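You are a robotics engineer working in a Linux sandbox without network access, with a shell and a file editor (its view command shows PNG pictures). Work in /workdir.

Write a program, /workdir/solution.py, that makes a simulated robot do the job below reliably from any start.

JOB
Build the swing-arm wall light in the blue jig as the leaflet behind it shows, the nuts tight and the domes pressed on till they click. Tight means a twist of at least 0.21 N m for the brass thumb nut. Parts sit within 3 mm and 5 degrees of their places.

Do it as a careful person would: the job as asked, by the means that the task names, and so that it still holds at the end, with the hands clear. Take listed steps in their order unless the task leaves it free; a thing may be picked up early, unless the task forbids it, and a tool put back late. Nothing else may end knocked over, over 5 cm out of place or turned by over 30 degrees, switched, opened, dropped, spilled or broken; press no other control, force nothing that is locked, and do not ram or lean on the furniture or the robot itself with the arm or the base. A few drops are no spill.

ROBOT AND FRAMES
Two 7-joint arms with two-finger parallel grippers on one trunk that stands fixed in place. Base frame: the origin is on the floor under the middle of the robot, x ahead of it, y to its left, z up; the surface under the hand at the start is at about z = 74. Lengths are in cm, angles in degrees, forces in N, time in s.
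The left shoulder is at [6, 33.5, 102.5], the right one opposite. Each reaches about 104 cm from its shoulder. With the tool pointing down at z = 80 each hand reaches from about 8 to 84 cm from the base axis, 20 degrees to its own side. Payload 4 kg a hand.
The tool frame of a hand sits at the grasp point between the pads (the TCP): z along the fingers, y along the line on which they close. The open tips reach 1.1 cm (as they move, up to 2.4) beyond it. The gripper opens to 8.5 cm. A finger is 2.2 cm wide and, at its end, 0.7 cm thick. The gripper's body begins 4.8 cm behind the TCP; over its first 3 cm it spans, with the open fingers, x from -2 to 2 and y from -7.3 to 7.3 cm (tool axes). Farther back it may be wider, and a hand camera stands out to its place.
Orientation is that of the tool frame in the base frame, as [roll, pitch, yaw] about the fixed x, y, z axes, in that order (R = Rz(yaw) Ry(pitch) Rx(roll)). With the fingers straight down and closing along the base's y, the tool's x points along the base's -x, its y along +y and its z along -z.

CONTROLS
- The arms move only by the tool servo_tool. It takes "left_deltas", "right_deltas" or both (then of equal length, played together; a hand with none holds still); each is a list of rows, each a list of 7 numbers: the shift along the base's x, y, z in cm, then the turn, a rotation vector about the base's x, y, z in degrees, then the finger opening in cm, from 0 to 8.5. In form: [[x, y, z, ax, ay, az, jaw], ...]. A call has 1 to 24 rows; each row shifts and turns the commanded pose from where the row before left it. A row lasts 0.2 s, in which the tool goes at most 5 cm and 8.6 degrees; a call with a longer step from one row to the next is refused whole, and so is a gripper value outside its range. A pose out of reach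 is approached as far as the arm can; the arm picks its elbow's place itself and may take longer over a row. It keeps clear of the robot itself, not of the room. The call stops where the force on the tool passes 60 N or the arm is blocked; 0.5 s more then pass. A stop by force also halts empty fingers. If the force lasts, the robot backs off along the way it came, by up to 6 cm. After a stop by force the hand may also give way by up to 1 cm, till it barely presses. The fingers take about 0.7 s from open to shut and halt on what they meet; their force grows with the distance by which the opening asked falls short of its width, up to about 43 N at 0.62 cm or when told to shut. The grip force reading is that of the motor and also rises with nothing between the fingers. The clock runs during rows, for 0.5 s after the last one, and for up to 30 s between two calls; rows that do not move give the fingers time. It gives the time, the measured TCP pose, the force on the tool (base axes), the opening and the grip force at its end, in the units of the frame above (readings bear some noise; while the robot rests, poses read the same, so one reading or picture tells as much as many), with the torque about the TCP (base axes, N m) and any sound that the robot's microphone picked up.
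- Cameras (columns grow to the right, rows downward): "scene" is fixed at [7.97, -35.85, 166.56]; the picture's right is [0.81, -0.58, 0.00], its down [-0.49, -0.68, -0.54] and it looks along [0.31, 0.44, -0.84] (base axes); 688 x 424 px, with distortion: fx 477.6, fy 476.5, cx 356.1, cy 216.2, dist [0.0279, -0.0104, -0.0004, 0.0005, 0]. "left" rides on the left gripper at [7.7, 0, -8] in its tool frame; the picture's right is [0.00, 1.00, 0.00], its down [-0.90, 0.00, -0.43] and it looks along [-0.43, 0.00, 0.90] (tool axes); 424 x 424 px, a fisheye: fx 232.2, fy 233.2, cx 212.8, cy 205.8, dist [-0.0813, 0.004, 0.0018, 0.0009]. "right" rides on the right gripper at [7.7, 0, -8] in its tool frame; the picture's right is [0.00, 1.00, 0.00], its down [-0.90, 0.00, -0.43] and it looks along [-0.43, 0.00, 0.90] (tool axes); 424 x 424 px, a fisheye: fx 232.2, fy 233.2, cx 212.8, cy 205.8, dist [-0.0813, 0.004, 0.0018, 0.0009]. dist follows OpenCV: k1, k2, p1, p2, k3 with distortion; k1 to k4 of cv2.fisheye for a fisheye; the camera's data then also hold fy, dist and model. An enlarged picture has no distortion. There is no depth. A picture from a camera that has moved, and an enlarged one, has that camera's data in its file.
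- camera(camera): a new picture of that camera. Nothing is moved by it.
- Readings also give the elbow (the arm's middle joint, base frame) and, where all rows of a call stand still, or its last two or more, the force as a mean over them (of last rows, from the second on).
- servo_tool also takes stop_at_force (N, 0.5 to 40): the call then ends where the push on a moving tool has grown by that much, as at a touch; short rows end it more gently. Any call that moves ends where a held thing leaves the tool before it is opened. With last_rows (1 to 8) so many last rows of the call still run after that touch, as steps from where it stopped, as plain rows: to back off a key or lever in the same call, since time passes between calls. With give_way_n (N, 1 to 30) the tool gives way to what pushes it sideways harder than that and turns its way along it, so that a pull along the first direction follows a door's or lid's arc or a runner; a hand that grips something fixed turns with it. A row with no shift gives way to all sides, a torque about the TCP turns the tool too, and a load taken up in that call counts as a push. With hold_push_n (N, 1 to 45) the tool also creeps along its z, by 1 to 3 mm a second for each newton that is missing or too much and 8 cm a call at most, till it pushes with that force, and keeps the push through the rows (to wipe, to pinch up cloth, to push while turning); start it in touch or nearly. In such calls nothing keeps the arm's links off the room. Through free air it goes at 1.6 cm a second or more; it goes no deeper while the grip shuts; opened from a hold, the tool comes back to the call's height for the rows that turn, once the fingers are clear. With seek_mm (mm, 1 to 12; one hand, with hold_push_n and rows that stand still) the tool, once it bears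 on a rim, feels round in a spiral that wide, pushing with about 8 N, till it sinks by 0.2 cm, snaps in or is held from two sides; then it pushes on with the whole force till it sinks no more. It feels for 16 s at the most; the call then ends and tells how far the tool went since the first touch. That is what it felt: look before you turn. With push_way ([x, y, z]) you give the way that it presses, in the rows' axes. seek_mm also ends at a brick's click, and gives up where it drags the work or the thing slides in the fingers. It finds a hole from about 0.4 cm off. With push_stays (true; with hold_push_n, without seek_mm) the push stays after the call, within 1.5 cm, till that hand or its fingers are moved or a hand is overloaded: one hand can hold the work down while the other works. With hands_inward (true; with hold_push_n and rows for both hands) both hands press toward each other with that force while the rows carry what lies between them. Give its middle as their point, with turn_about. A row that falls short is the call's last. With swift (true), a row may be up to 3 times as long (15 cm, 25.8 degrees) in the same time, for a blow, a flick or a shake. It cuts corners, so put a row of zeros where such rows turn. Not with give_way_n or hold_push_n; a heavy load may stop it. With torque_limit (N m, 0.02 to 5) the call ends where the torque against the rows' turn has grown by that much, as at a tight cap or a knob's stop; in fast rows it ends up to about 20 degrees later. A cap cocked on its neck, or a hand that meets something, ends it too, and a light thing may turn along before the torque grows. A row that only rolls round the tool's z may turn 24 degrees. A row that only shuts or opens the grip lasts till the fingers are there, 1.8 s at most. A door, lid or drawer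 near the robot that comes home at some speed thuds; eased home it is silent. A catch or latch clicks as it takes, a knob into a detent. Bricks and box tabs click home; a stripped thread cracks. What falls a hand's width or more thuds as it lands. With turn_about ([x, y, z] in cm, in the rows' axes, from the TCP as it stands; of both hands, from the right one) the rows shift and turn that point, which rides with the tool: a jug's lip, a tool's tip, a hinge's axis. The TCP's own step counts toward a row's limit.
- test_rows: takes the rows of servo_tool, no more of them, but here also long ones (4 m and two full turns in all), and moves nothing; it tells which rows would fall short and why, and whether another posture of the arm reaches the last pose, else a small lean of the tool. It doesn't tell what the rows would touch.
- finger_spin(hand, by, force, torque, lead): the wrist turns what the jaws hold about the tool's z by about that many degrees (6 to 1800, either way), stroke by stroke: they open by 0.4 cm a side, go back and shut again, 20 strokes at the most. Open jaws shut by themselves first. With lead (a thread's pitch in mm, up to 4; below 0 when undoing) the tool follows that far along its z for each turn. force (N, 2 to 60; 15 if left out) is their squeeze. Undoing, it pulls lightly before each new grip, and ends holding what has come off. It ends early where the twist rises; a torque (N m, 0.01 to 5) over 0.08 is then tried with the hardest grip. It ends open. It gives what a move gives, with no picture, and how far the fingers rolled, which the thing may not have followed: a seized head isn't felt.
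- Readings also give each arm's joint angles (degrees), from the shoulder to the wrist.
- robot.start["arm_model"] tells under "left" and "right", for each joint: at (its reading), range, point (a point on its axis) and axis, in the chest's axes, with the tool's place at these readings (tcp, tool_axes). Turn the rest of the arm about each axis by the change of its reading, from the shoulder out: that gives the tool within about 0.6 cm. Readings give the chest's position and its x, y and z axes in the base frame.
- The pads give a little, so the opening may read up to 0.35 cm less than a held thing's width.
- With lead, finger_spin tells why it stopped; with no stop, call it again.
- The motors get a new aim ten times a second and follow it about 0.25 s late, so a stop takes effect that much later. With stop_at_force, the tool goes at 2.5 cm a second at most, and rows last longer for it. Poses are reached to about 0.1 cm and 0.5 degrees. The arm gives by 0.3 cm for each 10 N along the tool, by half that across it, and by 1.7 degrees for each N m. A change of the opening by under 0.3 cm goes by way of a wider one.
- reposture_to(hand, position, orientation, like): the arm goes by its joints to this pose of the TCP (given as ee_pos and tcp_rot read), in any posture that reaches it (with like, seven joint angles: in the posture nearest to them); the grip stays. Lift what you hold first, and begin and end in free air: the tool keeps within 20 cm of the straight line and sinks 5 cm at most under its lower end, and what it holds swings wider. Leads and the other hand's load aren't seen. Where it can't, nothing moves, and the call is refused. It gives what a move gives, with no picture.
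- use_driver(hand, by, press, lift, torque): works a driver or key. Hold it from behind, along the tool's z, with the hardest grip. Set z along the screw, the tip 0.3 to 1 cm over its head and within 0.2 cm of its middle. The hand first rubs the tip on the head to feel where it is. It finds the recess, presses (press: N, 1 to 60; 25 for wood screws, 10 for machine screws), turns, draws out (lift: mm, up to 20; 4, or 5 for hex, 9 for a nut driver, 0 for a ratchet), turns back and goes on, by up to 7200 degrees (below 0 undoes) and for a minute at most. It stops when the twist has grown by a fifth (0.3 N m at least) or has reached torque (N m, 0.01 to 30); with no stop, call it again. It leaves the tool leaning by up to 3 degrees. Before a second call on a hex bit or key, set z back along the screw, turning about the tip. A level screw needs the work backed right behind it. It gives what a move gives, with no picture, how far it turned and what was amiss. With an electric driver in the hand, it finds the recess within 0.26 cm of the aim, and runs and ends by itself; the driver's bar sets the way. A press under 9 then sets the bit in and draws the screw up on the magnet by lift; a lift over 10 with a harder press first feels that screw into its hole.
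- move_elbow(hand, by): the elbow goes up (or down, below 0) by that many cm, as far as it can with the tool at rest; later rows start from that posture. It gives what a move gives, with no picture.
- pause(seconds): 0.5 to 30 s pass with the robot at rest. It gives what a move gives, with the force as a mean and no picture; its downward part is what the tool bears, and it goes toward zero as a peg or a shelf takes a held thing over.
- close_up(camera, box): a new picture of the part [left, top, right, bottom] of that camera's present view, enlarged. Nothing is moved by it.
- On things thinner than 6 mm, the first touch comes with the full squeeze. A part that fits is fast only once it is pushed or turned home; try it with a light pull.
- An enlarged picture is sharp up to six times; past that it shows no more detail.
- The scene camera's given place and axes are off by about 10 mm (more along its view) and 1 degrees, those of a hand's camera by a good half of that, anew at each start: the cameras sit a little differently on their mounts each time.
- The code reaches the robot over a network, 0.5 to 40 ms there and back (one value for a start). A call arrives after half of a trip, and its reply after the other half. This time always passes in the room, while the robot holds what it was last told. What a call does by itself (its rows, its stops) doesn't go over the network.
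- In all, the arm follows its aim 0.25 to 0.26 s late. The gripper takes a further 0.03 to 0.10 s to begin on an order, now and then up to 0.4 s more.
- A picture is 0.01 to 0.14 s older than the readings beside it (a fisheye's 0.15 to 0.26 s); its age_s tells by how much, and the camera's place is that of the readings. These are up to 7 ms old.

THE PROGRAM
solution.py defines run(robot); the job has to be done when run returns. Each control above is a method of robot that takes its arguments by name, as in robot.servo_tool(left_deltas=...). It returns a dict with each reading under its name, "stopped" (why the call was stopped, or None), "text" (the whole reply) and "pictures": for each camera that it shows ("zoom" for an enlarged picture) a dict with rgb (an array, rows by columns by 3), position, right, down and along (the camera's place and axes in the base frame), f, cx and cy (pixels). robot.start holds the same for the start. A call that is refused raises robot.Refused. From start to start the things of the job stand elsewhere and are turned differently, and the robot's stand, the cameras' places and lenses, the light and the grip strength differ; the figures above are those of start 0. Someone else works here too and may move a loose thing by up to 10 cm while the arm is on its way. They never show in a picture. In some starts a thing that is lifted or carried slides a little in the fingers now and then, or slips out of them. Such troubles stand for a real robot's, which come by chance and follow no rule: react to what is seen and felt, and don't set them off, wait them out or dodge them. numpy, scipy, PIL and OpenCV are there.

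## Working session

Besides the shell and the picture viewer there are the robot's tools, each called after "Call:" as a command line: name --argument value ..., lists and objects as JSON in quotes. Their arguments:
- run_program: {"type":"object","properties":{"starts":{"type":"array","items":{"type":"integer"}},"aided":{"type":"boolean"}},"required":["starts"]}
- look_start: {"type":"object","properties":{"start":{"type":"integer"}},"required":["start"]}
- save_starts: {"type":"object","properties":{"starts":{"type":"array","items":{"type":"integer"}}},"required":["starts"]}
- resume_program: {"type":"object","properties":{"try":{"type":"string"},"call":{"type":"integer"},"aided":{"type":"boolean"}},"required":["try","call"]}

Start 0 reads:
time: 0.0
left_ee_pos: [48.52, 24.48, 104.9]
left_tcp_rot: [180.0, 0.0, -180.0]
left_force: [0.4, -0.3, -0.3]
left_wrist_torque: [0.01, 0.02, -0.01]
left_opening: 8.53
left_grasp_force: 0.0
left_joint angles: [-4.1, 19.0, -21.6, 84.3, 7.1, 78.0, 162.1]
left_elbow: [19.25, 34.64, 142.21]
right_ee_pos: [50.94, -18.94, 102.31]
right_tcp_rot: [180.0, 0.0, 180.0]
right_force: [-0.1, 0.4, -0.4]
right_wrist_torque: [0.01, 0.02, 0.01]
right_opening: 8.52
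right_grasp_force: 0.0
right_joint angles: [-13.0, 31.7, -51.2, 79.9, 24.6, 79.9, 141.7]
right_elbow: [27.05, -38.4, 138.65]
chest position: [0.02, -0.0, 102.48]
chest axes: [[1.0, 0.0, 0.0], [0.0, 1.0, 0.0], [0.0, 0.0, 1.0]]
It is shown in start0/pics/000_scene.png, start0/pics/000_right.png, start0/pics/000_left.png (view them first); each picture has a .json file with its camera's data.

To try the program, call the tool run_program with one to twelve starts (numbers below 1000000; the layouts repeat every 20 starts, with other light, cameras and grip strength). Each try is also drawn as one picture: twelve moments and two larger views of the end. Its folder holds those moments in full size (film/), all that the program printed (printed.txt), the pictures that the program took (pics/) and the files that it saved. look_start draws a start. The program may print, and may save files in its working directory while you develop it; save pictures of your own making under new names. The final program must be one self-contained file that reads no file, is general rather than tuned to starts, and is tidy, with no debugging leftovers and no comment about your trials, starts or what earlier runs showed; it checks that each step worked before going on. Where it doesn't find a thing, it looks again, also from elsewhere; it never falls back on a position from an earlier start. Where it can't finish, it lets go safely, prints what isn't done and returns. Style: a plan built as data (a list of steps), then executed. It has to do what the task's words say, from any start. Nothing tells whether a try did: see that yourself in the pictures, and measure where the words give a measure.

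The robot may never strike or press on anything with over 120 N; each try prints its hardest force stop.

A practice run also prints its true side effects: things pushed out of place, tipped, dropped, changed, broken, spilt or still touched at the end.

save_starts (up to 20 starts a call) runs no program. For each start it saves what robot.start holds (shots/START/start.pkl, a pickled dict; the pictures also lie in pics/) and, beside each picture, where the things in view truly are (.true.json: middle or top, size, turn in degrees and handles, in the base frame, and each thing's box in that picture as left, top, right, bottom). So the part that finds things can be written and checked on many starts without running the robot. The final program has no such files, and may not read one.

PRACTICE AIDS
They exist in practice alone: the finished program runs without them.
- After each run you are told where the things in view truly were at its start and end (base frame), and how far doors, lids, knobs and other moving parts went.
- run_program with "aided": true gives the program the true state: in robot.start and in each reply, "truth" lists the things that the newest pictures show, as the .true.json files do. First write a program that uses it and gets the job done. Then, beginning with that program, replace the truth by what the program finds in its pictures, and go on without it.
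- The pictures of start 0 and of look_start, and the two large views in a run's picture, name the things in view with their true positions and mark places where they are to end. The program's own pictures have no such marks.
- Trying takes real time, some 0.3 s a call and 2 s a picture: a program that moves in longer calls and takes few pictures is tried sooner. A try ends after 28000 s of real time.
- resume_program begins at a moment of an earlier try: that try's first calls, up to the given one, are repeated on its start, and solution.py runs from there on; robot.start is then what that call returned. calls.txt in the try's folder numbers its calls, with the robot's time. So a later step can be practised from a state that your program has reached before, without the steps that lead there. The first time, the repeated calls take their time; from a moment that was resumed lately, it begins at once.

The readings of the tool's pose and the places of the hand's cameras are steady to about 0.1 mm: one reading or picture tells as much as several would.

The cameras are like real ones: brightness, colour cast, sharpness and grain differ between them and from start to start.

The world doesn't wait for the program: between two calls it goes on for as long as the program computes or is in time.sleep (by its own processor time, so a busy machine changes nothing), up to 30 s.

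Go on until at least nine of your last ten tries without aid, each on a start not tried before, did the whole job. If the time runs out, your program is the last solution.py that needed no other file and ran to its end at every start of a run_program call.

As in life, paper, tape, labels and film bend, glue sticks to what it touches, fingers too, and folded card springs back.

```bash
cd /workdir; ls -laR . | head -50; cat start0/pics/*.json; nproc; free -g; python3 -V
```

```text
.:
total 16
drwxr-xr-x  4 agent agent 4096 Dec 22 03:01 .
drwxr-xr-x 22 root  root  4096 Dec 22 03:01 ..
drwxr-xr-x  2 agent agent 4096 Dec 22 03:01 pics
drwxr-xr-x  3 agent agent 4096 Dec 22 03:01 start0

./pics:
total 8
drwxr-xr-x 2 agent agent 4096 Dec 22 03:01 .
drwxr-xr-x 4 agent agent 4096 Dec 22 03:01 ..

./start0:
total 12
drwxr-xr-x 3 agent agent 4096 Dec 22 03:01 .
drwxr-xr-x 4 agent agent 4096 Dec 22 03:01 ..
drwxr-xr-x 2 agent agent 4096 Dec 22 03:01 pics

./start0/pics:
total 952
drwxr-xr-x 2 agent agent   4096 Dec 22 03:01 .
drwxr-xr-x 3 agent agent   4096 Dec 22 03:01 ..
-rw-r--r-- 1 agent agent    261 Jan  1  1970 000_left.json
-rw-r--r-- 1 agent agent 272337 Jan  1  1970 000_left.png
-rw-r--r-- 1 agent agent    269 Jan  1  1970 000_right.json
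-rw-r--r-- 1 agent agent 247507 Jan  1  1970 000_right.png
-rw-r--r-- 1 agent agent    274 Jan  1  1970 000_scene.json
-rw-r--r-- 1 agent agent 429530 Jan  1  1970 000_scene.png
{"position": [40.78, 24.51, 112.87], "right": [0.001, 1.0, 0.0], "down": [0.9029, -0.0009, 0.43], "along": [0.43, -0.0003, -0.9029], "f": 232.2, "cx": 212.8, "cy": 205.8, "fy": 233.2, "dist": [-0.0813, 0.004, 0.0018, 0.0009], "model": "fisheye", "age_s": 0.213}{"position": [43.29, -18.9, 110.35], "right": [0.0013, 1.0, -0.0004], "down": [0.9028, -0.001, 0.4301], "along": [0.4301, -0.0009, -0.9028], "f": 232.2, "cx": 212.8, "cy": 205.8, "fy": 233.2, "dist": [-0.0813, 0.004, 0.0018, 0.0009], "model": "fisheye", "age_s": 0.236}{"position": [7.97, -35.85, 166.56], "right": [0.8138, -0.5812, 0.0], "down": [-0.4886, -0.684, -0.5417], "along": [0.3148, 0.4408, -0.8406], "f": 477.6, "cx": 356.1, "cy": 216.2, "fy": 476.5, "dist": [0.0279, -0.0104, -0.0004, 0.0005, 0], "model": "radial", "age_s": 0.133}2
               total        used        free      shared  buff/cache   available
Mem:               3           0           3           0           0           3
Swap:              0           0           0
Python 3.13.15
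```

View /workdir/start0/pics/000_scene.png

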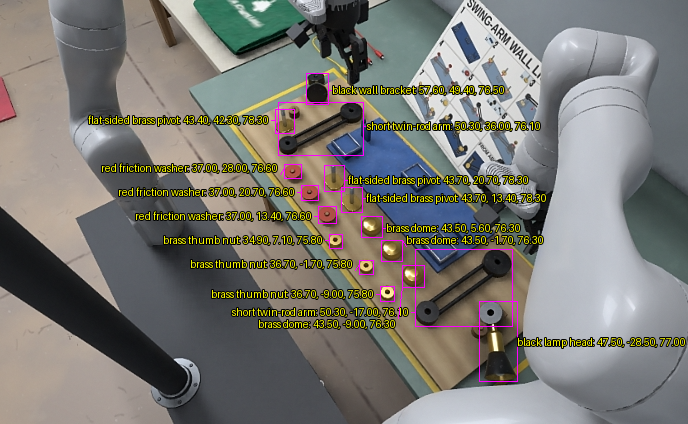

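View /workdir/start0/pics/000_right.png

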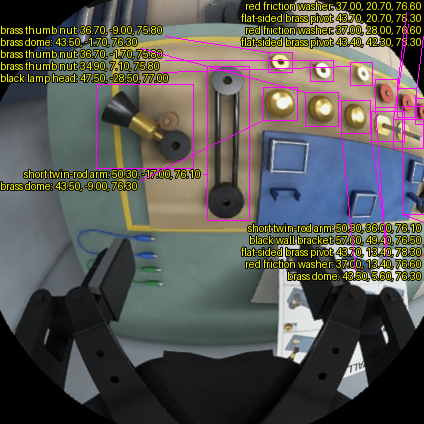

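View /workdir/start0/pics/000_left.png

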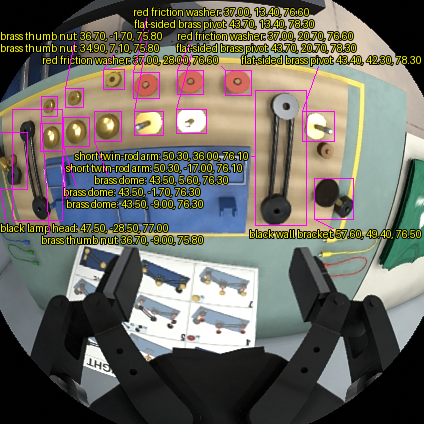

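Call:
save_starts --starts '[0,1,2,3,4,5,6,7,8,9,10,11,12,13,14,15,16,17,18,19]'

```text
shots/0: start.pkl, pics/000_scene.true.json, pics/000_right.true.json, pics/000_left.true.json
shots/1: start.pkl, pics/000_scene.true.json, pics/000_right.true.json, pics/000_left.true.json
shots/2: start.pkl, pics/000_scene.true.json, pics/000_right.true.json, pics/000_left.true.json
shots/3: start.pkl, pics/000_scene.true.json, pics/000_right.true.json, pics/000_left.true.json
shots/4: start.pkl, pics/000_scene.true.json, pics/000_right.true.json, pics/000_left.true.json
shots/5: start.pkl, pics/000_scene.true.json, pics/000_right.true.json, pics/000_left.true.json
shots/6: start.pkl, pics/000_scene.true.json, pics/000_right.true.json, pics/000_left.true.json
shots/7: start.pkl, pics/000_scene.true.json, pics/000_right.true.json, pics/000_left.true.json
shots/8: start.pkl, pics/000_scene.true.json, pics/000_right.true.json, pics/000_left.true.json
shots/9: start.pkl, pics/000_scene.true.json, pics/000_right.true.json, pics/000_left.true.json
shots/10: start.pkl, pics/000_scene.true.json, pics/000_right.true.json, pics/000_left.true.json
shots/11: start.pkl, pics/000_scene.true.json, pics/000_right.true.json, pics/000_left.true.json
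shots/12: start.pkl, pics/000_scene.true.json, pics/000_right.true.json, pics/000_left.true.json
shots/13: start.pkl, pics/000_scene.true.json, pics/000_right.true.json, pics/000_left.true.json
shots/14: start.pkl, pics/000_scene.true.json, pics/000_right.true.json, pics/000_left.true.json
shots/15: start.pkl, pics/000_scene.true.json, pics/000_right.true.json, pics/000_left.true.json
shots/16: start.pkl, pics/000_scene.true.json, pics/000_right.true.json, pics/000_left.true.json
shots/17: start.pkl, pics/000_scene.true.json, pics/000_right.true.json, pics/000_left.true.json
shots/18: start.pkl, pics/000_scene.true.json, pics/000_right.true.json, pics/000_left.true.json
shots/19: start.pkl, pics/000_scene.true.json, pics/000_right.true.json, pics/000_left.true.json
```

Call:
look_start --start 1

```text
time: 0.0
left_ee_pos: [40.94, 20.92, 108.52]
left_tcp_rot: [-180.0, 0.0, -180.0]
left_force: [0.2, -0.9, 0.5]
left_wrist_torque: [-0.03, 0.01, -0.02]
left_opening: 8.51
left_grasp_force: 0.1
left_joint angles: [1.0, 9.2, -21.4, 89.9, 3.4, 81.5, 157.4]
left_elbow: [12.46, 33.75, 144.13]
right_ee_pos: [51.8, -16.41, 100.61]
right_tcp_rot: [180.0, 0.0, -180.0]
right_force: [0.2, -0.5, -0.6]
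right_wrist_torque: [-0.02, 0.03, 0.0]
right_opening: 8.53
right_grasp_force: 0.1
right_joint angles: [-4.5, 31.8, -41.2, 78.9, 20.9, 76.9, 143.0]
right_elbow: [27.84, -35.49, 138.62]
chest position: [-0.0, -0.01, 102.48]
chest axes: [[1.0, 0.0004, 0.0], [-0.0004, 1.0, 0.0], [0.0, 0.0, 1.0]]
pictures: runs/002_start1/pics/000_scene.png, runs/002_start1/pics/000_right.png, runs/002_start1/pics/000_left.png
```

```bash
cd /workdir; cat shots/0/pics/000_scene.true.json; echo; cat shots/0/pics/000_left.true.json; echo; python3 -c "
import pickle
d=pickle.load(open('shots/0/start.pkl','rb'))
for k,v in d.items():
    if k=='pictures':
        for c,p in v.items(): print(c,{a:(b if a!='rgb' else b.shape) for a,b in p.items()})
    else: print(k,v)
"; pip list 2>/dev/null
```

```text
{"time_s": 0.0, "things": [{"name": "short twin-rod arm", "centre": [50.3, 36.0, 76.1], "size": [24.2, 5.8, 1.8], "yaw": -180.0, "tilt": 0, "foot_top_z": [75.2, 77.0], "box": [278, 102, 363, 155]}, {"name": "short twin-rod arm", "centre": [50.3, -17.0, 76.1], "size": [24.2, 5.8, 1.8], "yaw": -180.0, "tilt": 0, "foot_top_z": [75.2, 77.0], "box": [415, 249, 512, 326]}, {"name": "black wall bracket", "centre": [57.6, 49.4, 76.5], "size": [5.6, 11.0, 5.6], "yaw": 150.0, "tilt": 18, "foot_top_z": [72.0, 80.9], "box": [306, 73, 328, 104]}, {"name": "black lamp head", "centre": [47.5, -28.5, 77.0], "size": [5.7, 14.3, 5.7], "yaw": 143.0, "tilt": 28, "foot_top_z": [73.0, 80.9], "box": [479, 301, 517, 381]}, {"name": "flat-sided brass pivot", "centre": [43.4, 42.3, 78.3], "size": [4.8, 3.8, 6.2], "yaw": -7.0, "tilt": 0, "foot_top_z": [75.2, 81.4], "box": [275, 109, 294, 133]}, {"name": "red friction washer", "centre": [37.0, 28.0, 76.6], "size": [4.0, 4.0, 0.4], "yaw": -90.0, "tilt": 0, "foot_top_z": [76.4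, 76.8], "box": [284, 164, 301, 178]}, {"name": "flat-sided brass pivot", "centre": [43.7, 20.7, 78.3], "size": [4.8, 3.8, 6.2], "yaw": -90.0, "tilt": 0, "foot_top_z": [75.2, 81.4], "box": [324, 165, 344, 191]}, {"name": "red friction washer", "centre": [37.0, 20.7, 76.6], "size": [4.0, 4.0, 0.4], "yaw": -90.0, "tilt": 0, "foot_top_z": [76.4, 76.8], "box": [301, 185, 318, 200]}, {"name": "flat-sided brass pivot", "centre": [43.7, 13.4, 78.3], "size": [4.8, 3.8, 6.2], "yaw": -90.0, "tilt": 0, "foot_top_z": [75.2, 81.4], "box": [341, 187, 362, 212]}, {"name": "red friction washer", "centre": [37.0, 13.4, 76.6], "size": [4.0, 4.0, 0.4], "yaw": -90.0, "tilt": 0, "foot_top_z": [76.4, 76.8], "box": [318, 206, 336, 223]}, {"name": "brass thumb nut", "centre": [34.9, 7.1, 75.8], "size": [2.8, 2.8, 1.3], "yaw": 77.0, "tilt": 0, "foot_top_z": [75.2, 76.5], "box": [329, 234, 342, 248]}, {"name": "brass dome", "centre": [43.5, 5.6, 76.3], "size": [4.6, 4.6, 2.2], "yaw": -90.0, "tilt": 0, "foot_top_z": [75.2, 77.4], "box": [361, 216, 382, 237]}, {"name": "brass thumb nut", "centre": [36.7, -1.7, 75.8], "size": [2.8, 2.8, 1.3], "yaw": -90.0, "tilt": 0, "foot_top_z": [75.2, 76.5], "box": [359, 260, 373, 274]}, {"name": "brass dome", "centre": [43.5, -1.7, 76.3], "size": [4.6, 4.6, 2.2], "yaw": -90.0, "tilt": 0, "foot_top_z": [75.2, 77.4], "box": [381, 240, 402, 261]}, {"name": "brass thumb nut", "centre": [36.7, -9.0, 75.8], "size": [2.8, 2.8, 1.3], "yaw": -90.0, "tilt": 0, "foot_top_z": [75.2, 76.5], "box": [380, 286, 394, 301]}, {"name": "brass dome", "centre": [43.5, -9.0, 76.3], "size": [4.6, 4.6, 2.2], "yaw": -90.0, "tilt": 0, "foot_top_z": [75.2, 77.4], "box": [402, 265, 424, 287]}]}
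{"time_s": 0.0, "things": [{"name": "short twin-rod arm", "centre": [50.3, 36.0, 76.1], "size": [24.2, 5.8, 1.8], "yaw": -180.0, "tilt": 0, "foot_top_z": [75.2, 77.0], "box": [255, 90, 306, 225]}, {"name": "short twin-rod arm", "centre": [50.3, -17.0, 76.1], "size": [24.2, 5.8, 1.8], "yaw": -180.0, "tilt": 0, "foot_top_z": [75.2, 77.0], "box": [12, 109, 62, 220]}, {"name": "black wall bracket", "centre": [57.6, 49.4, 76.5], "size": [5.6, 11.0, 5.6], "yaw": 150.0, "tilt": 18, "foot_top_z": [72.0, 80.9], "box": [314, 178, 353, 219]}, {"name": "black lamp head", "centre": [47.5, -28.5, 77.0], "size": [5.7, 14.3, 5.7], "yaw": 143.0, "tilt": 28, "foot_top_z": [73.0, 80.9], "box": [-15, 132, 27, 189]}, {"name": "flat-sided brass pivot", "centre": [43.4, 42.3, 78.3], "size": [4.8, 3.8, 6.2], "yaw": -7.0, "tilt": 0, "foot_top_z": [75.2, 81.4], "box": [302, 111, 334, 141]}, {"name": "red friction washer", "centre": [37.0, 28.0, 76.6], "size": [4.0, 4.0, 0.4], "yaw": -90.0, "tilt": 0, "foot_top_z": [76.4, 76.8], "box": [225, 70, 251, 95]}, {"name": "flat-sided brass pivot", "centre": [43.7, 20.7, 78.3], "size": [4.8, 3.8, 6.2], "yaw": -90.0, "tilt": 0, "foot_top_z": [75.2, 81.4], "box": [176, 109, 206, 133]}, {"name": "red friction washer", "centre": [37.0, 20.7, 76.6], "size": [4.0, 4.0, 0.4], "yaw": -90.0, "tilt": 0, "foot_top_z": [76.4, 76.8], "box": [177, 70, 203, 94]}, {"name": "flat-sided brass pivot", "centre": [43.7, 13.4, 78.3], "size": [4.8, 3.8, 6.2], "yaw": -90.0, "tilt": 0, "foot_top_z": [75.2, 81.4], "box": [134, 111, 163, 135]}, {"name": "red friction washer", "centre": [37.0, 13.4, 76.6], "size": [4.0, 4.0, 0.4], "yaw": -90.0, "tilt": 0, "foot_top_z": [76.4, 76.8], "box": [133, 72, 159, 98]}, {"name": "brass thumb nut", "centre": [34.9, 7.1, 75.8], "size": [2.8, 2.8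, 1.3], "yaw": 77.0, "tilt": 0, "foot_top_z": [75.2, 76.5], "box": [103, 69, 124, 89]}, {"name": "brass dome", "centre": [43.5, 5.6, 76.3], "size": [4.6, 4.6, 2.2], "yaw": -90.0, "tilt": 0, "foot_top_z": [75.2, 77.4], "box": [94, 111, 121, 141]}, {"name": "brass thumb nut", "centre": [36.7, -1.7, 75.8], "size": [2.8, 2.8, 1.3], "yaw": -90.0, "tilt": 0, "foot_top_z": [75.2, 76.5], "box": [65, 88, 83, 107]}, {"name": "brass dome", "centre": [43.5, -1.7, 76.3], "size": [4.6, 4.6, 2.2], "yaw": -90.0, "tilt": 0, "foot_top_z": [75.2, 77.4], "box": [63, 117, 89, 146]}, {"name": "brass thumb nut", "centre": [36.7, -9.0, 75.8], "size": [2.8, 2.8, 1.3], "yaw": -90.0, "tilt": 0, "foot_top_z": [75.2, 76.5], "box": [41, 96, 57, 116]}, {"name": "brass dome", "centre": [43.5, -9.0, 76.3], "size": [4.6, 4.6, 2.2], "yaw": -90.0, "tilt": 0, "foot_top_z": [75.2, 77.4], "box": [40, 123, 62, 151]}]}
stopped None
text time: 0.0
left_ee_pos: [48.52, 24.48, 104.9]
left_tcp_rot: [180.0, 0.0, -180.0]
left_force: [0.4, -0.3, -0.3]
left_wrist_torque: [0.01, 0.02, -0.01]
left_opening: 8.53
left_grasp_force: 0.0
left_joint angles: [-4.1, 19.0, -21.6, 84.3, 7.1, 78.0, 162.1]
left_elbow: [19.25, 34.64, 142.21]
right_ee_pos: [50.94, -18.94, 102.31]
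right_tcp_rot: [180.0, 0.0, 180.0]
right_force: [-0.1, 0.4, -0.4]
right_wrist_torque: [0.01, 0.02, 0.01]
right_opening: 8.52
right_grasp_force: 0.0
right_joint angles: [-13.0, 31.7, -51.2, 79.9, 24.6, 79.9, 141.7]
right_elbow: [27.05, -38.4, 138.65]
chest position: [0.02, -0.0, 102.48]
chest axes: [[1.0, 0.0, 0.0], [0.0, 1.0, 0.0], [0.0, 0.0, 1.0]]
time 0.0
left_ee_pos [48.52, 24.48, 104.9]
left_tcp_rot [180.0, 0.0, -180.0]
left_force [0.4, -0.3, -0.3]
left_wrist_torque [0.01, 0.02, -0.01]
left_opening 8.53
left_grasp_force 0.0
left_joint angles [-4.1, 19.0, -21.6, 84.3, 7.1, 78.0, 162.1]
left_elbow [19.25, 34.64, 142.21]
right_ee_pos [50.94, -18.94, 102.31]
right_tcp_rot [180.0, 0.0, 180.0]
right_force [-0.1, 0.4, -0.4]
right_wrist_torque [0.01, 0.02, 0.01]
right_opening 8.52
right_grasp_force 0.0
right_joint angles [-13.0, 31.7, -51.2, 79.9, 24.6, 79.9, 141.7]
right_elbow [27.05, -38.4, 138.65]
chest position [0.02, -0.0, 102.48]
chest axes [[1.0, 0.0, 0.0], [0.0, 1.0, 0.0], [0.0, 0.0, 1.0]]
scene {'position': array([  7.97, -35.85, 166.56]), 'right': array([ 0.8138, -0.5812,  0.    ]), 'down': array([-0.4886, -0.684 , -0.5417]), 'along': array([ 0.3148,  0.4408, -0.8406]), 'f': 477.6, 'cx': 356.1, 'cy': 216.2, 'fy': 476.5, 'dist': array([ 0.0279, -0.0104, -0.0004,  0.0005,  0.    ]), 'model': 'radial', 'age_s': 0.133, 'rgb': (424, 688, 3)}
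right {'position': array([ 43.29, -18.9 , 110.35]), 'right': array([ 1.3e-03,  1.0e+00, -4.0e-04]), 'down': array([ 0.9028, -0.001 ,  0.4301]), 'along': array([ 4.301e-01, -9.000e-04, -9.028e-01]), 'f': 232.2, 'cx': 212.8, 'cy': 205.8, 'fy': 233.2, 'dist': array([-0.0813,  0.004 ,  0.0018,  0.0009]), 'model': 'fisheye', 'age_s': 0.236, 'rgb': (424, 424, 3)}
left {'position': array([ 40.78,  24.51, 112.87]), 'right': array([0.001, 1.   , 0.   ]), 'down': array([ 9.029e-01, -9.000e-04,  4.300e-01]), 'along': array([ 4.300e-01, -3.000e-04, -9.029e-01]), 'f': 232.2, 'cx': 212.8, 'cy': 205.8, 'fy': 233.2, 'dist': array([-0.0813,  0.004 ,  0.0018,  0.0009]), 'model': 'fisheye', 'age_s': 0.213, 'rgb': (424, 424, 3)}
arm_model {'left': {'at': [-4.14, 19.04, -21.6, 84.31, 7.06, 77.99, 162.14], 'range': [[-175.0, 175.0], [-126.0, 126.0], [-175.0, 175.0], [2.0, 145.0], [-175.0, 175.0], [-117.0, 117.0], [-175.0, 175.0]], 'point': [[6.0, 33.0, -12.84], [5.96, 33.54, 0.0], [12.76, 34.67, 19.89], [19.43, 34.56, 39.85], [38.66, 27.7, 35.59], [48.51, 24.51, 33.38], [48.51, 24.49, 16.64]], 'axis': [[0.0, 0.0, -1.0], [-0.0722, 0.9974, 0.0], [0.3254, 0.0236, 0.9453], [0.2799, 0.9525, -0.1201], [0.931, -0.2999, -0.2081], [0.3066, 0.9518, 0.0], [0.0, 0.0, -1.0]], 'slides': [False, False, False, False, False, False, False], 'tcp': [48.51, 24.49, 2.43], 'tool_axes': [[-1.0, -0.0001, 0.0], [-0.0001, 1.0, 0.0], [0.0, 0.0, -1.0]]}, 'right': {'at': [-12.98, 31.73, -51.25, 79.95, 24.62, 79.88, 141.72], 'range': [[-175.0, 175.0], [-126.0, 126.0], [-175.0, 175.0], [2.0, 145.0], [-175.0, 175.0], [-117.0, 117.0], [-175.0, 175.0]], 'point': [[6.0, -33.0, -12.84], [5.88, -33.52, 0.0], [16.52, -36.63, 17.89], [26.98, -38.63, 36.05], [42.76, -25.44, 32.65], [50.94, -18.96, 30.79], [50.93, -18.95, 14.04]], 'axis':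 [[0.0, 0.0, 1.0], [0.2247, 0.9744, 0.0], [-0.5124, 0.1182, -0.8506], [-0.5057, 0.759, 0.4101], [-0.7728, -0.6098, 0.1757], [-0.6195, 0.785, -0.0001], [-0.0001, 0.0001, 1.0]], 'slides': [False, False, False, False, False, False, False], 'tcp': [50.93, -18.95, -0.16], 'tool_axes': [[-1.0, 0.0001, -0.0001], [0.0001, 1.0, -0.0001], [0.0001, -0.0001, -1.0]]}}
```

View /workdir/runs/002_start1/pics/000_scene.png

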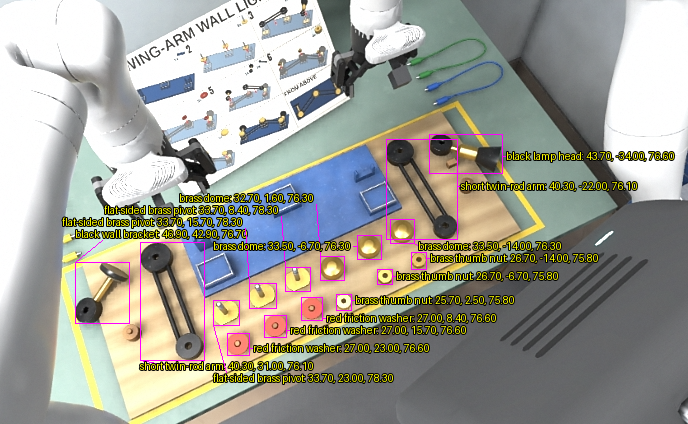

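View /workdir/view/sheet0.png

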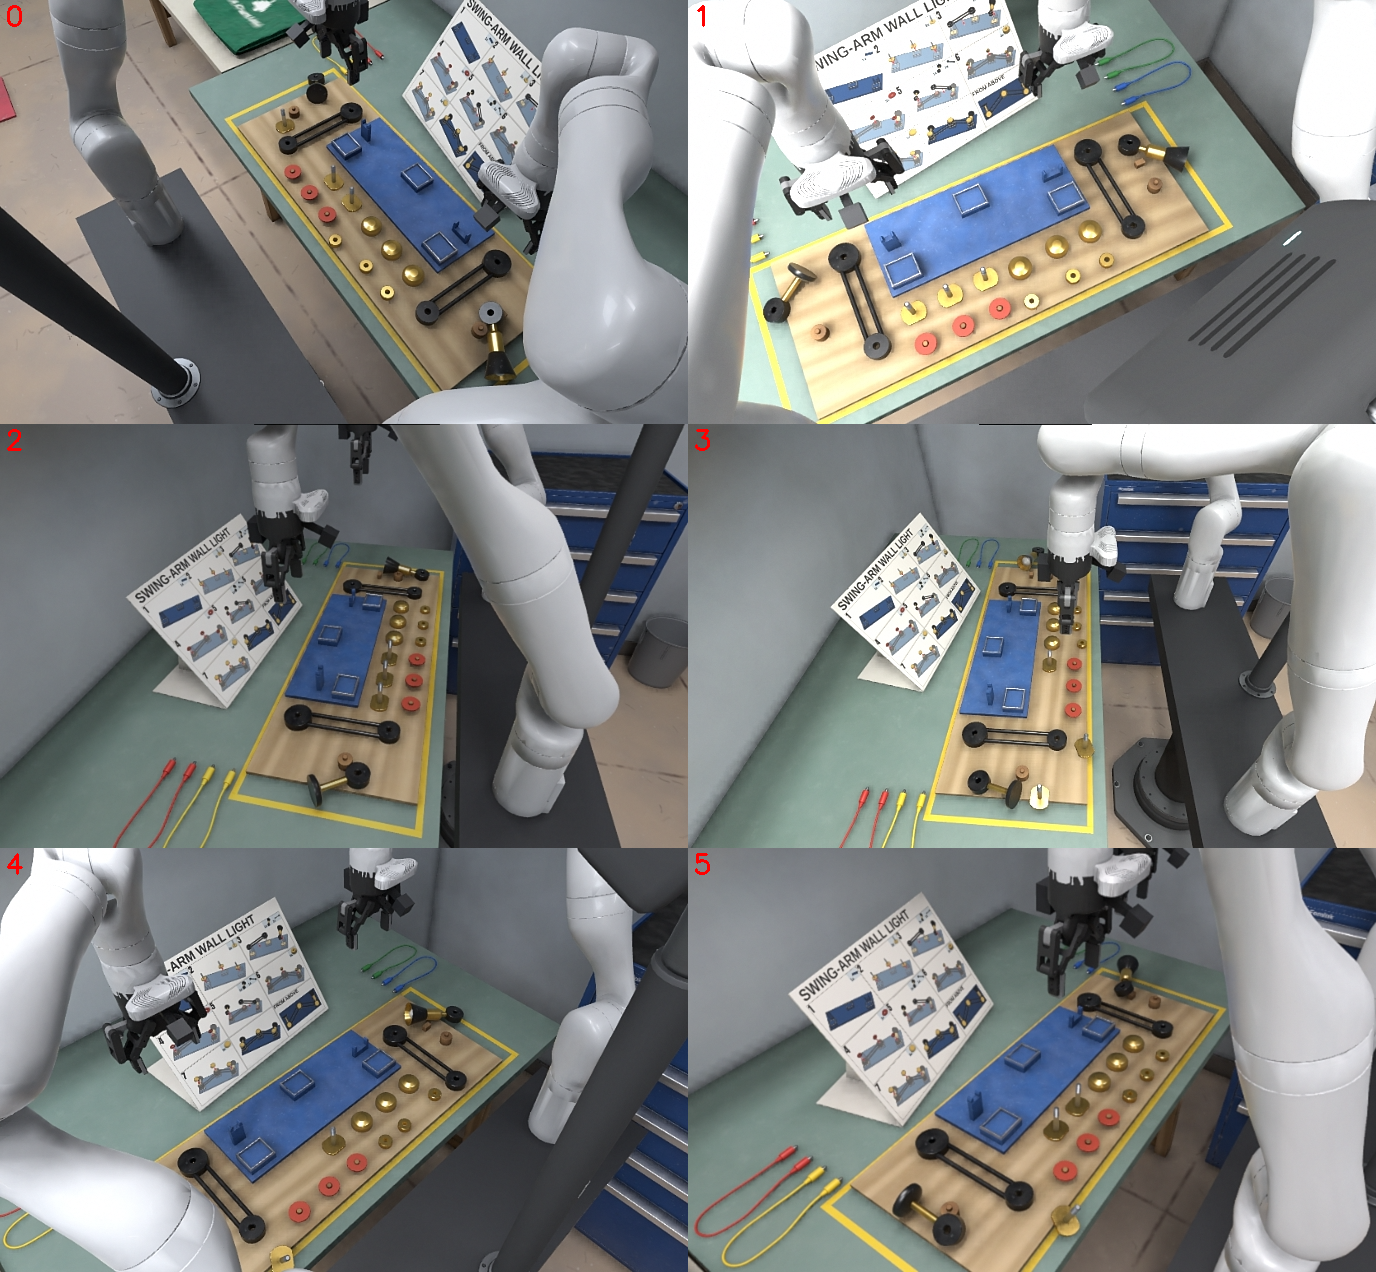

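View /workdir/view/sheet6.png

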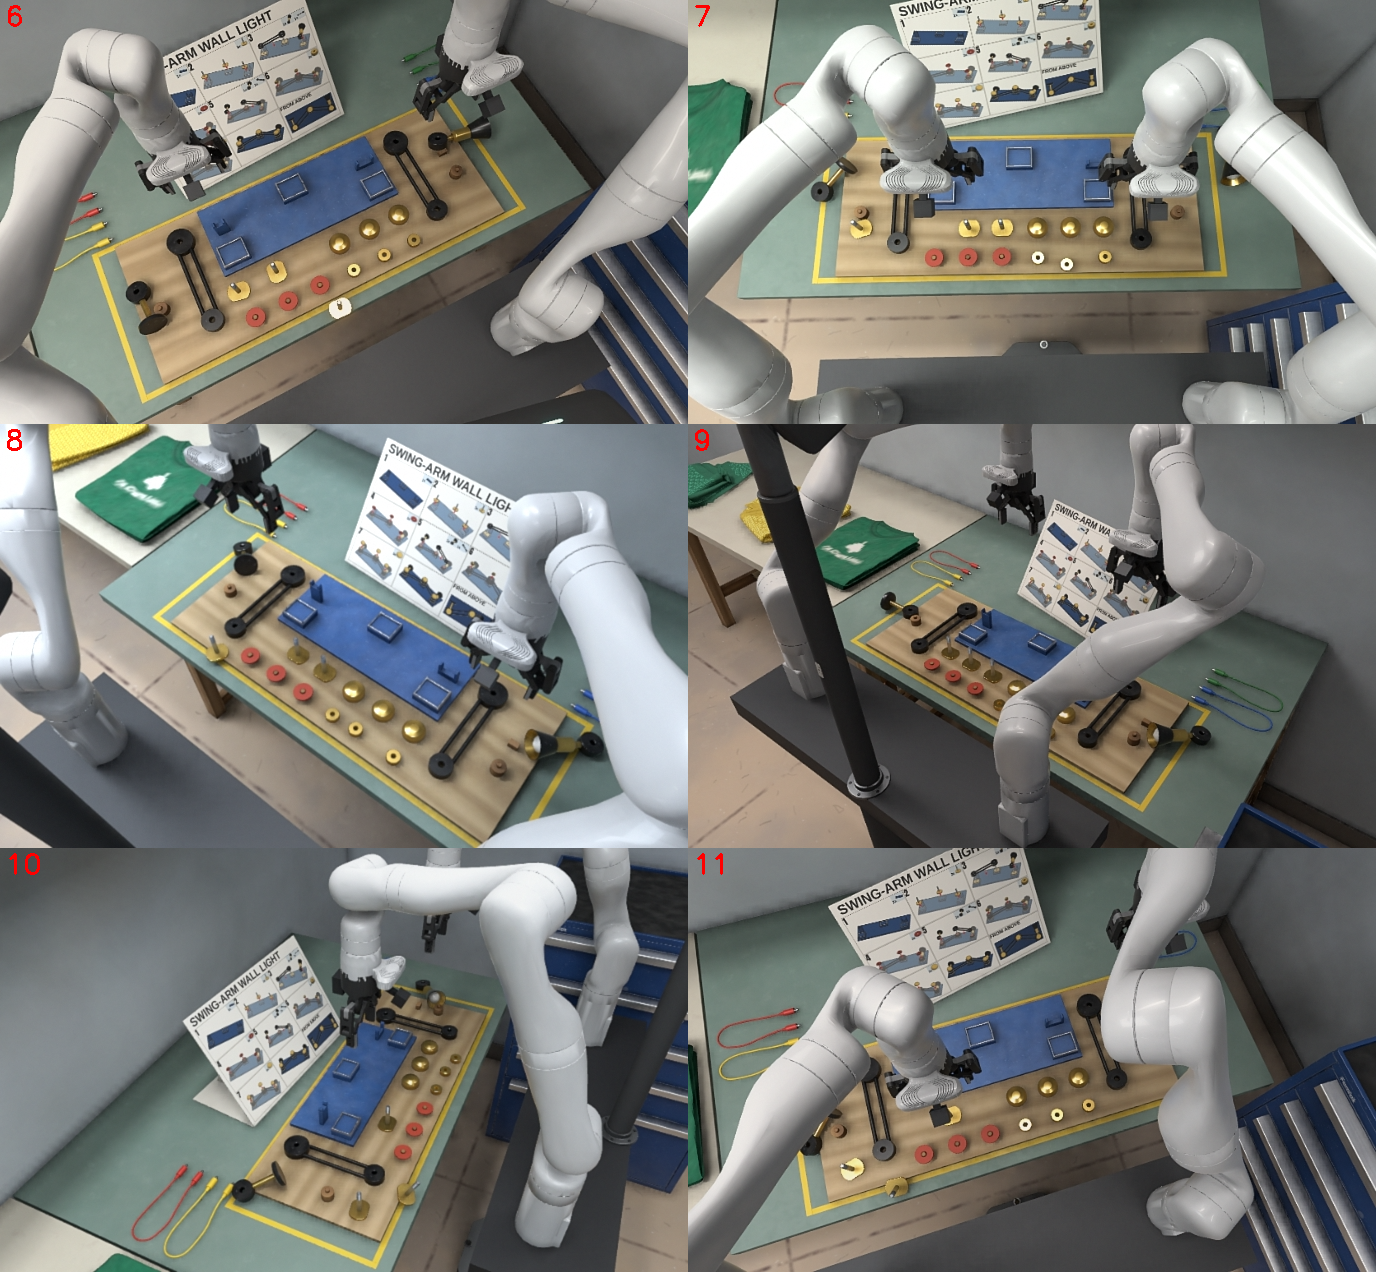

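View /workdir/view/sheet12.png

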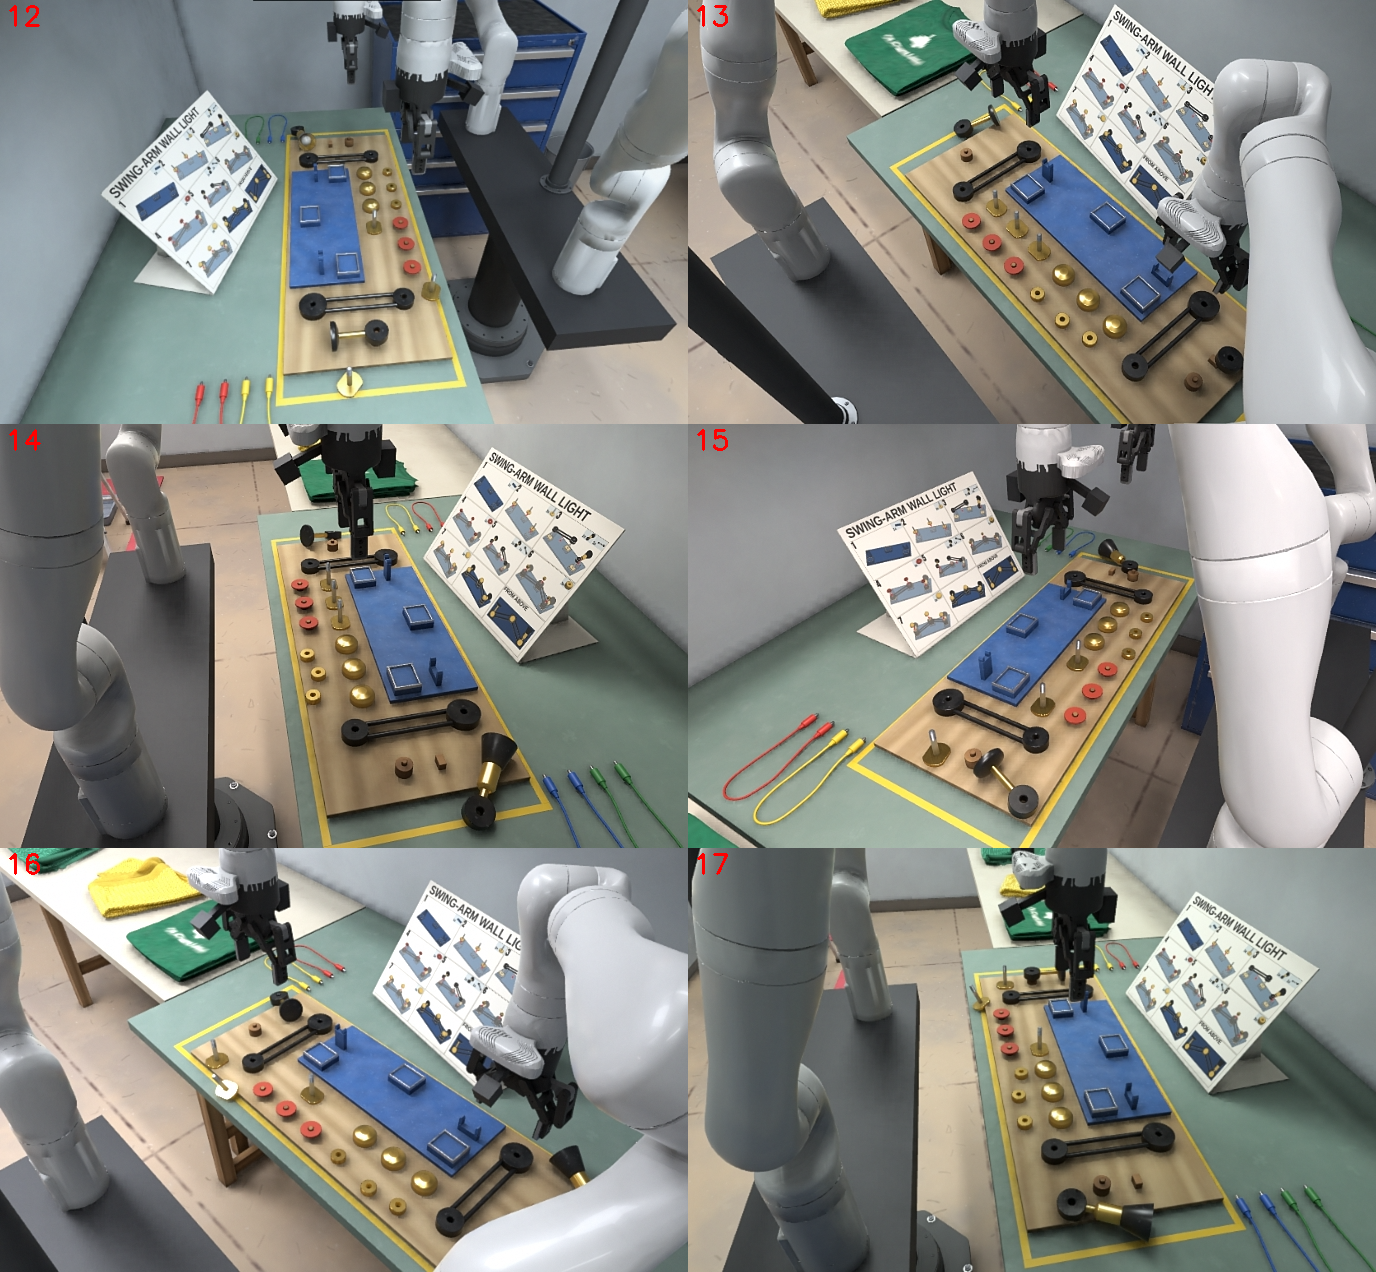

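```bash
cd /workdir; cat > tr.py <<'E'
import json
short={'short twin-rod arm':'arm','black wall bracket':'brk','black lamp head':'lamp','flat-sided brass pivot':'piv','red friction washer':'wash','brass thumb nut':'nut','brass dome':'dome'}
for s in range(20):
    T={}
    for c in ('scene','left','right'):
        for t in json.load(open(f'shots/{s}/pics/000_{c}.true.json'))['things']:
            T[(short.get(t['name'],t['name']),tuple(t['centre']))]=t
    print('--',s,len(T))
    last=None
    for k in sorted(T,key=lambda k:(k[0],-k[1][1])):
        t=T[k]
        if k[0] in('wash','dome') and k[0]==last: continue
        if k[0]!=last: print(('\n' if last else '')+'  ',k[0],end=' ')
        last=k[0]
        print('%.1f,%.1f,%.1f y%d'%(*t['centre'],t['yaw'])+(' t%d'%t['tilt'] if t['tilt'] else ''),end=' | ')
    print()
E
python3 tr.py | tr '\n' ' ' | sed 's/-- /\n/g'
```

```text
0 16    arm 50.3,36.0,76.1 y-180 | 50.3,-17.0,76.1 y-180 |     brk 57.6,49.4,76.5 y150 t18 |     dome 43.5,5.6,76.3 y-90 |     lamp 47.5,-28.5,77.0 y143 t28 |     nut 34.9,7.1,75.8 y77 | 36.7,-1.7,75.8 y-90 | 36.7,-9.0,75.8 y-90 |     piv 43.4,42.3,78.3 y-7 | 43.7,20.7,78.3 y-90 | 43.7,13.4,78.3 y-90 |     wash 37.0,28.0,76.6 y-90 |  
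1 16    arm 40.3,31.0,76.1 y-180 | 40.3,-22.0,76.1 y-180 |     brk 46.9,42.9,76.7 y-152 t17 |     dome 32.7,1.6,76.3 y-169 |     lamp 43.7,-34.0,76.6 y135 t9 |     nut 25.7,2.5,75.8 y14 | 26.7,-6.7,75.8 y-90 | 26.7,-14.0,75.8 y-90 |     piv 33.7,23.0,78.3 y-90 | 33.7,15.7,78.3 y-90 | 33.7,8.4,78.3 y-90 |     wash 27.0,23.0,76.6 y-90 |  
2 16    arm 40.3,26.0,76.1 y-180 | 40.3,-27.0,76.1 y-180 |     brk 37.2,38.8,76.5 y-55 t4 |     dome 33.5,-4.4,76.3 y-90 |     lamp 34.0,-38.2,77.1 y-96 t8 |     nut 26.7,-4.4,75.8 y-90 | 26.7,-11.7,75.8 y-90 | 26.7,-19.0,75.8 y-90 |     piv 33.7,18.0,78.3 y-90 | 33.7,10.7,78.3 y-90 | 33.7,3.4,78.3 y-90 |     wash 27.0,18.0,76.6 y-90 |  
3 16    arm 55.3,21.0,76.1 y-180 | 55.3,-32.0,76.1 y-180 |     brk 58.2,33.2,77.1 y72 t11 |     dome 48.5,-9.4,76.3 y-90 |     lamp 58.0,-51.1,76.4 y-18 t13 |     nut 40.0,-9.7,75.8 y33 | 41.7,-16.7,75.8 y-90 | 41.7,-24.0,75.8 y-90 |     piv 48.4,34.1,78.3 y-92 | 39.2,22.2,78.3 y-68 | 48.7,-1.6,78.3 y-90 |     wash 42.0,13.0,76.6 y-90 |  
4 16    arm 40.3,26.0,76.1 y180 | 36.5,-27.3,76.1 y178 |     brk 39.2,37.9,76.6 y-169 t16 |     dome 33.5,-4.4,76.3 y-90 |     lamp 43.3,-39.8,76.7 y-34 t11 |     nut 26.7,-4.4,75.8 y-90 | 26.7,-10.1,75.8 y-67 | 27.6,-20.8,75.8 y-137 |     piv 28.8,35.5,78.3 y155 | 21.7,25.6,77.8 y-32 t24 | 33.7,3.4,78.3 y-90 |     wash 27.0,18.0,76.6 y-90 |  
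5 16    arm 50.3,36.0,76.1 y180 | 50.3,-17.0,76.1 y180 |     brk 48.3,47.2,77.5 y-92 t32 |     dome 43.5,5.6,76.3 y-90 |     lamp 56.7,-29.9,77.0 y-156 t27 |     nut 36.7,5.6,75.8 y-90 | 36.7,-1.7,75.8 y-90 | 36.7,-9.0,75.8 y-90 |     piv 31.4,35.0,77.8 y-31 t20 | 43.7,20.7,78.3 y-90 | 43.7,13.4,78.3 y-90 |     wash 37.0,28.0,76.6 y-90 |  
6 16    arm 45.3,21.0,76.1 y-180 | 45.3,-32.0,76.1 y-180 |     brk 44.8,32.3,77.1 y97 t11 |     dome 38.5,-9.4,76.3 y-90 |     lamp 49.3,-45.4,76.9 y171 t23 |     nut 31.7,-9.4,75.8 y-90 | 31.7,-16.7,75.8 y-90 | 31.7,-24.0,75.8 y-90 |     piv 38.9,14.1,78.3 y77 | 39.1,5.3,78.3 y-5 | 26.2,-3.3,77.1 y-94 |     wash 32.0,13.0,76.6 y-90 |  
7 16    arm 50.3,31.0,76.1 y-180 | 50.3,-22.0,76.1 y-180 |     brk 54.9,46.8,76.5 y-136 t17 |     dome 43.5,0.6,76.3 y-90 |     lamp 60.7,-43.7,76.0 y-90 t165 |     nut 36.7,0.6,75.8 y-90 | 35.1,-5.6,75.8 y-124 | 36.7,-14.0,75.8 y-90 |     piv 44.0,39.5,78.3 y106 | 43.7,15.7,78.3 y-90 | 43.7,8.4,78.3 y-90 |     wash 37.0,23.0,76.6 y-90 |  
8 16    arm 50.3,31.0,76.1 y-180 | 50.3,-22.0,76.1 y-180 |     brk 57.4,44.8,76.5 y142 t17 |     dome 43.5,0.6,76.3 y-90 |     lamp 58.3,-38.3,76.4 y44 t13 |     nut 36.7,0.6,75.8 y-90 | 37.0,-4.9,75.8 y8 | 36.7,-14.0,75.8 y-90 |     piv 33.7,29.8,78.3 y-28 | 43.7,15.7,78.3 y-90 | 43.7,8.4,78.3 y-90 |     wash 37.0,23.0,76.6 y-90 |  
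9 16    arm 40.3,21.0,76.1 y-180 | 40.3,-32.0,76.1 y-180 |     brk 39.1,36.7,76.5 y5 t4 |     dome 33.5,-9.4,76.3 y-90 |     lamp 43.6,-48.7,76.4 y47 t13 |     nut 26.7,-9.4,75.8 y-90 | 26.7,-16.7,75.8 y-90 | 26.7,-24.0,75.8 y-90 |     piv 33.7,13.0,78.3 y-90 | 33.7,5.7,78.3 y-90 | 33.7,-1.6,78.3 y-90 |     wash 27.0,13.0,76.6 y-90 |  
10 16    arm 50.3,36.0,76.1 y180 | 50.3,-17.0,76.1 y180 |     brk 62.1,48.5,76.6 y139 t22 |     dome 43.5,5.6,76.3 y-90 |     lamp 52.3,-33.2,76.4 y38 t13 |     nut 36.7,5.6,75.8 y-90 | 36.7,-1.7,75.8 y-90 | 35.7,-7.4,75.8 y-12 |     piv 40.1,44.9,78.3 y-82 | 31.6,37.3,77.8 y-64 t23 | 43.7,20.7,78.3 y-90 |     wash 37.0,28.0,76.6 y-90 |  
11 16    arm 45.3,21.0,76.1 y-180 | 45.3,-32.0,76.1 y-180 |     brk 43.6,33.7,76.6 y-140 t21 |     dome 38.5,-9.4,76.3 y-90 |     lamp 51.4,-45.0,77.3 y-136 t3 |     nut 31.7,-9.4,75.8 y-90 | 31.7,-16.7,75.8 y-90 | 31.7,-24.0,75.8 y-90 |     piv 33.7,28.3,78.3 y-74 | 26.2,20.3,77.6 y-94 t23 | 38.7,5.7,78.3 y-90 |     wash 32.0,13.0,76.6 y-90 |  
12 16    arm 55.3,36.0,76.1 y180 | 55.3,-17.0,76.1 y180 |     brk 55.7,44.5,78.0 y-90 |     dome 48.5,5.6,76.3 y-90 |     lamp 66.6,-30.9,76.5 y16 t12 |     nut 41.7,5.6,75.8 y-90 | 41.7,-1.7,75.8 y-90 | 41.7,-9.0,75.8 y-90 |     piv 58.4,52.3,77.1 y47 | 39.1,34.3,78.3 y-113 | 48.7,13.4,78.3 y-90 |     wash 42.0,28.0,76.6 y-90 |  
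13 16    arm 50.3,26.0,76.1 y-180 | 50.3,-27.0,76.1 y-180 |     brk 55.1,41.4,76.5 y-115 t17 |     dome 43.5,-4.4,76.3 y-90 |     lamp 57.1,-40.8,77.2 y-139 t5 |     nut 36.7,-4.4,75.8 y-90 | 36.7,-11.7,75.8 y-90 | 38.1,-17.8,75.8 y99 |     piv 43.7,18.0,78.3 y-90 | 43.7,10.7,78.3 y-90 | 43.7,3.4,78.3 y-90 |     wash 37.0,18.0,76.6 y-90 |  
14 16    arm 50.3,26.0,76.1 y-180 | 50.3,-27.0,76.1 y-180 |     brk 45.9,39.7,76.6 y119 t24 |     dome 43.5,-4.4,76.3 y-90 |     lamp 57.9,-40.9,76.5 y-34 t17 |     nut 35.4,-6.0,75.8 y5 | 36.7,-11.7,75.8 y-90 | 34.9,-17.3,75.8 y-98 |     piv 43.7,18.0,78.3 y-90 | 43.7,10.7,78.3 y-90 | 43.7,3.4,78.3 y-90 |     wash 37.0,18.0,76.6 y-90 |  
15 16    arm 50.3,21.0,76.1 y-180 | 50.3,-32.0,76.1 y-180 |     brk 39.0,31.7,77.1 y-107 t11 |     dome 43.5,-9.4,76.3 y-90 |     lamp 53.1,-47.4,76.5 y-124 t3 |     nut 35.4,-9.1,75.8 y-104 | 36.7,-16.7,75.8 y-90 | 36.7,-24.0,75.8 y-90 |     piv 53.8,31.4,78.3 y-81 | 43.7,13.0,78.3 y-90 | 43.7,-1.6,78.3 y-90 |     wash 37.0,13.0,76.6 y-90 |  
16 16    arm 55.3,36.0,76.1 y180 | 55.3,-17.0,76.1 y180 |     brk 63.2,47.4,76.7 y163 t15 |     dome 48.5,5.6,76.3 y-90 |     lamp 67.0,-29.4,76.7 y-26 t14 |     nut 41.7,5.6,75.8 y-90 | 40.8,-3.0,75.8 y120 | 41.7,-9.0,75.8 y-90 |     piv 40.8,42.5,78.3 y2 | 36.4,34.2,77.7 y-76 t22 | 48.7,20.7,78.3 y-90 |     wash 42.0,28.0,76.6 y-90 |  
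17 16    arm 50.3,31.0,76.1 y180 | 50.3,-22.0,76.1 y180 |     brk 50.7,39.5,78.0 y-90 |     dome 43.5,0.6,76.3 y-90 |     lamp 45.2,-35.4,76.6 y-117 t9 |     nut 38.3,0.2,75.8 y-167 | 36.7,-6.7,75.8 y-90 | 36.7,-14.0,75.8 y-90 |     piv 40.0,38.8,78.3 y-8 | 31.7,30.7,77.8 y33 t23 | 43.7,8.4,78.3 y-90 |     wash 37.0,23.0,76.6 y-90 |  
18 16    arm 55.3,31.0,76.1 y180 | 55.3,-22.0,76.1 y180 |     brk 52.3,49.2,76.5 y176 t18 |     dome 48.5,0.6,76.3 y-90 |     lamp 47.3,-34.8,76.6 y-123 t9 |     nut 41.7,0.6,75.8 y-90 | 41.1,-5.6,75.8 y-66 | 42.6,-15.9,75.8 y104 |     piv 59.7,47.6,77.1 y-21 | 36.4,31.2,77.6 y-92 t25 | 48.8,10.9,78.3 y-48 |     wash 42.0,23.0,76.6 y-90 |  
19 16    arm 45.3,31.0,76.1 y-180 | 45.3,-22.0,76.1 y-180 |     brk 49.0,43.5,76.5 y158 t18 |     dome 38.5,0.6,76.3 y-90 |     lamp 47.3,-33.2,77.4 y175 t4 |     nut 31.7,0.6,75.8 y-90 | 31.7,-6.7,75.8 y-90 | 31.7,-14.0,75.8 y-90 |     piv 26.4,31.4,77.6 y90 t28 | 38.7,15.7,78.3 y-90 | 38.7,8.4,78.3 y-90 |     wash 32.0,23.0,76.6 y-90 |  
```

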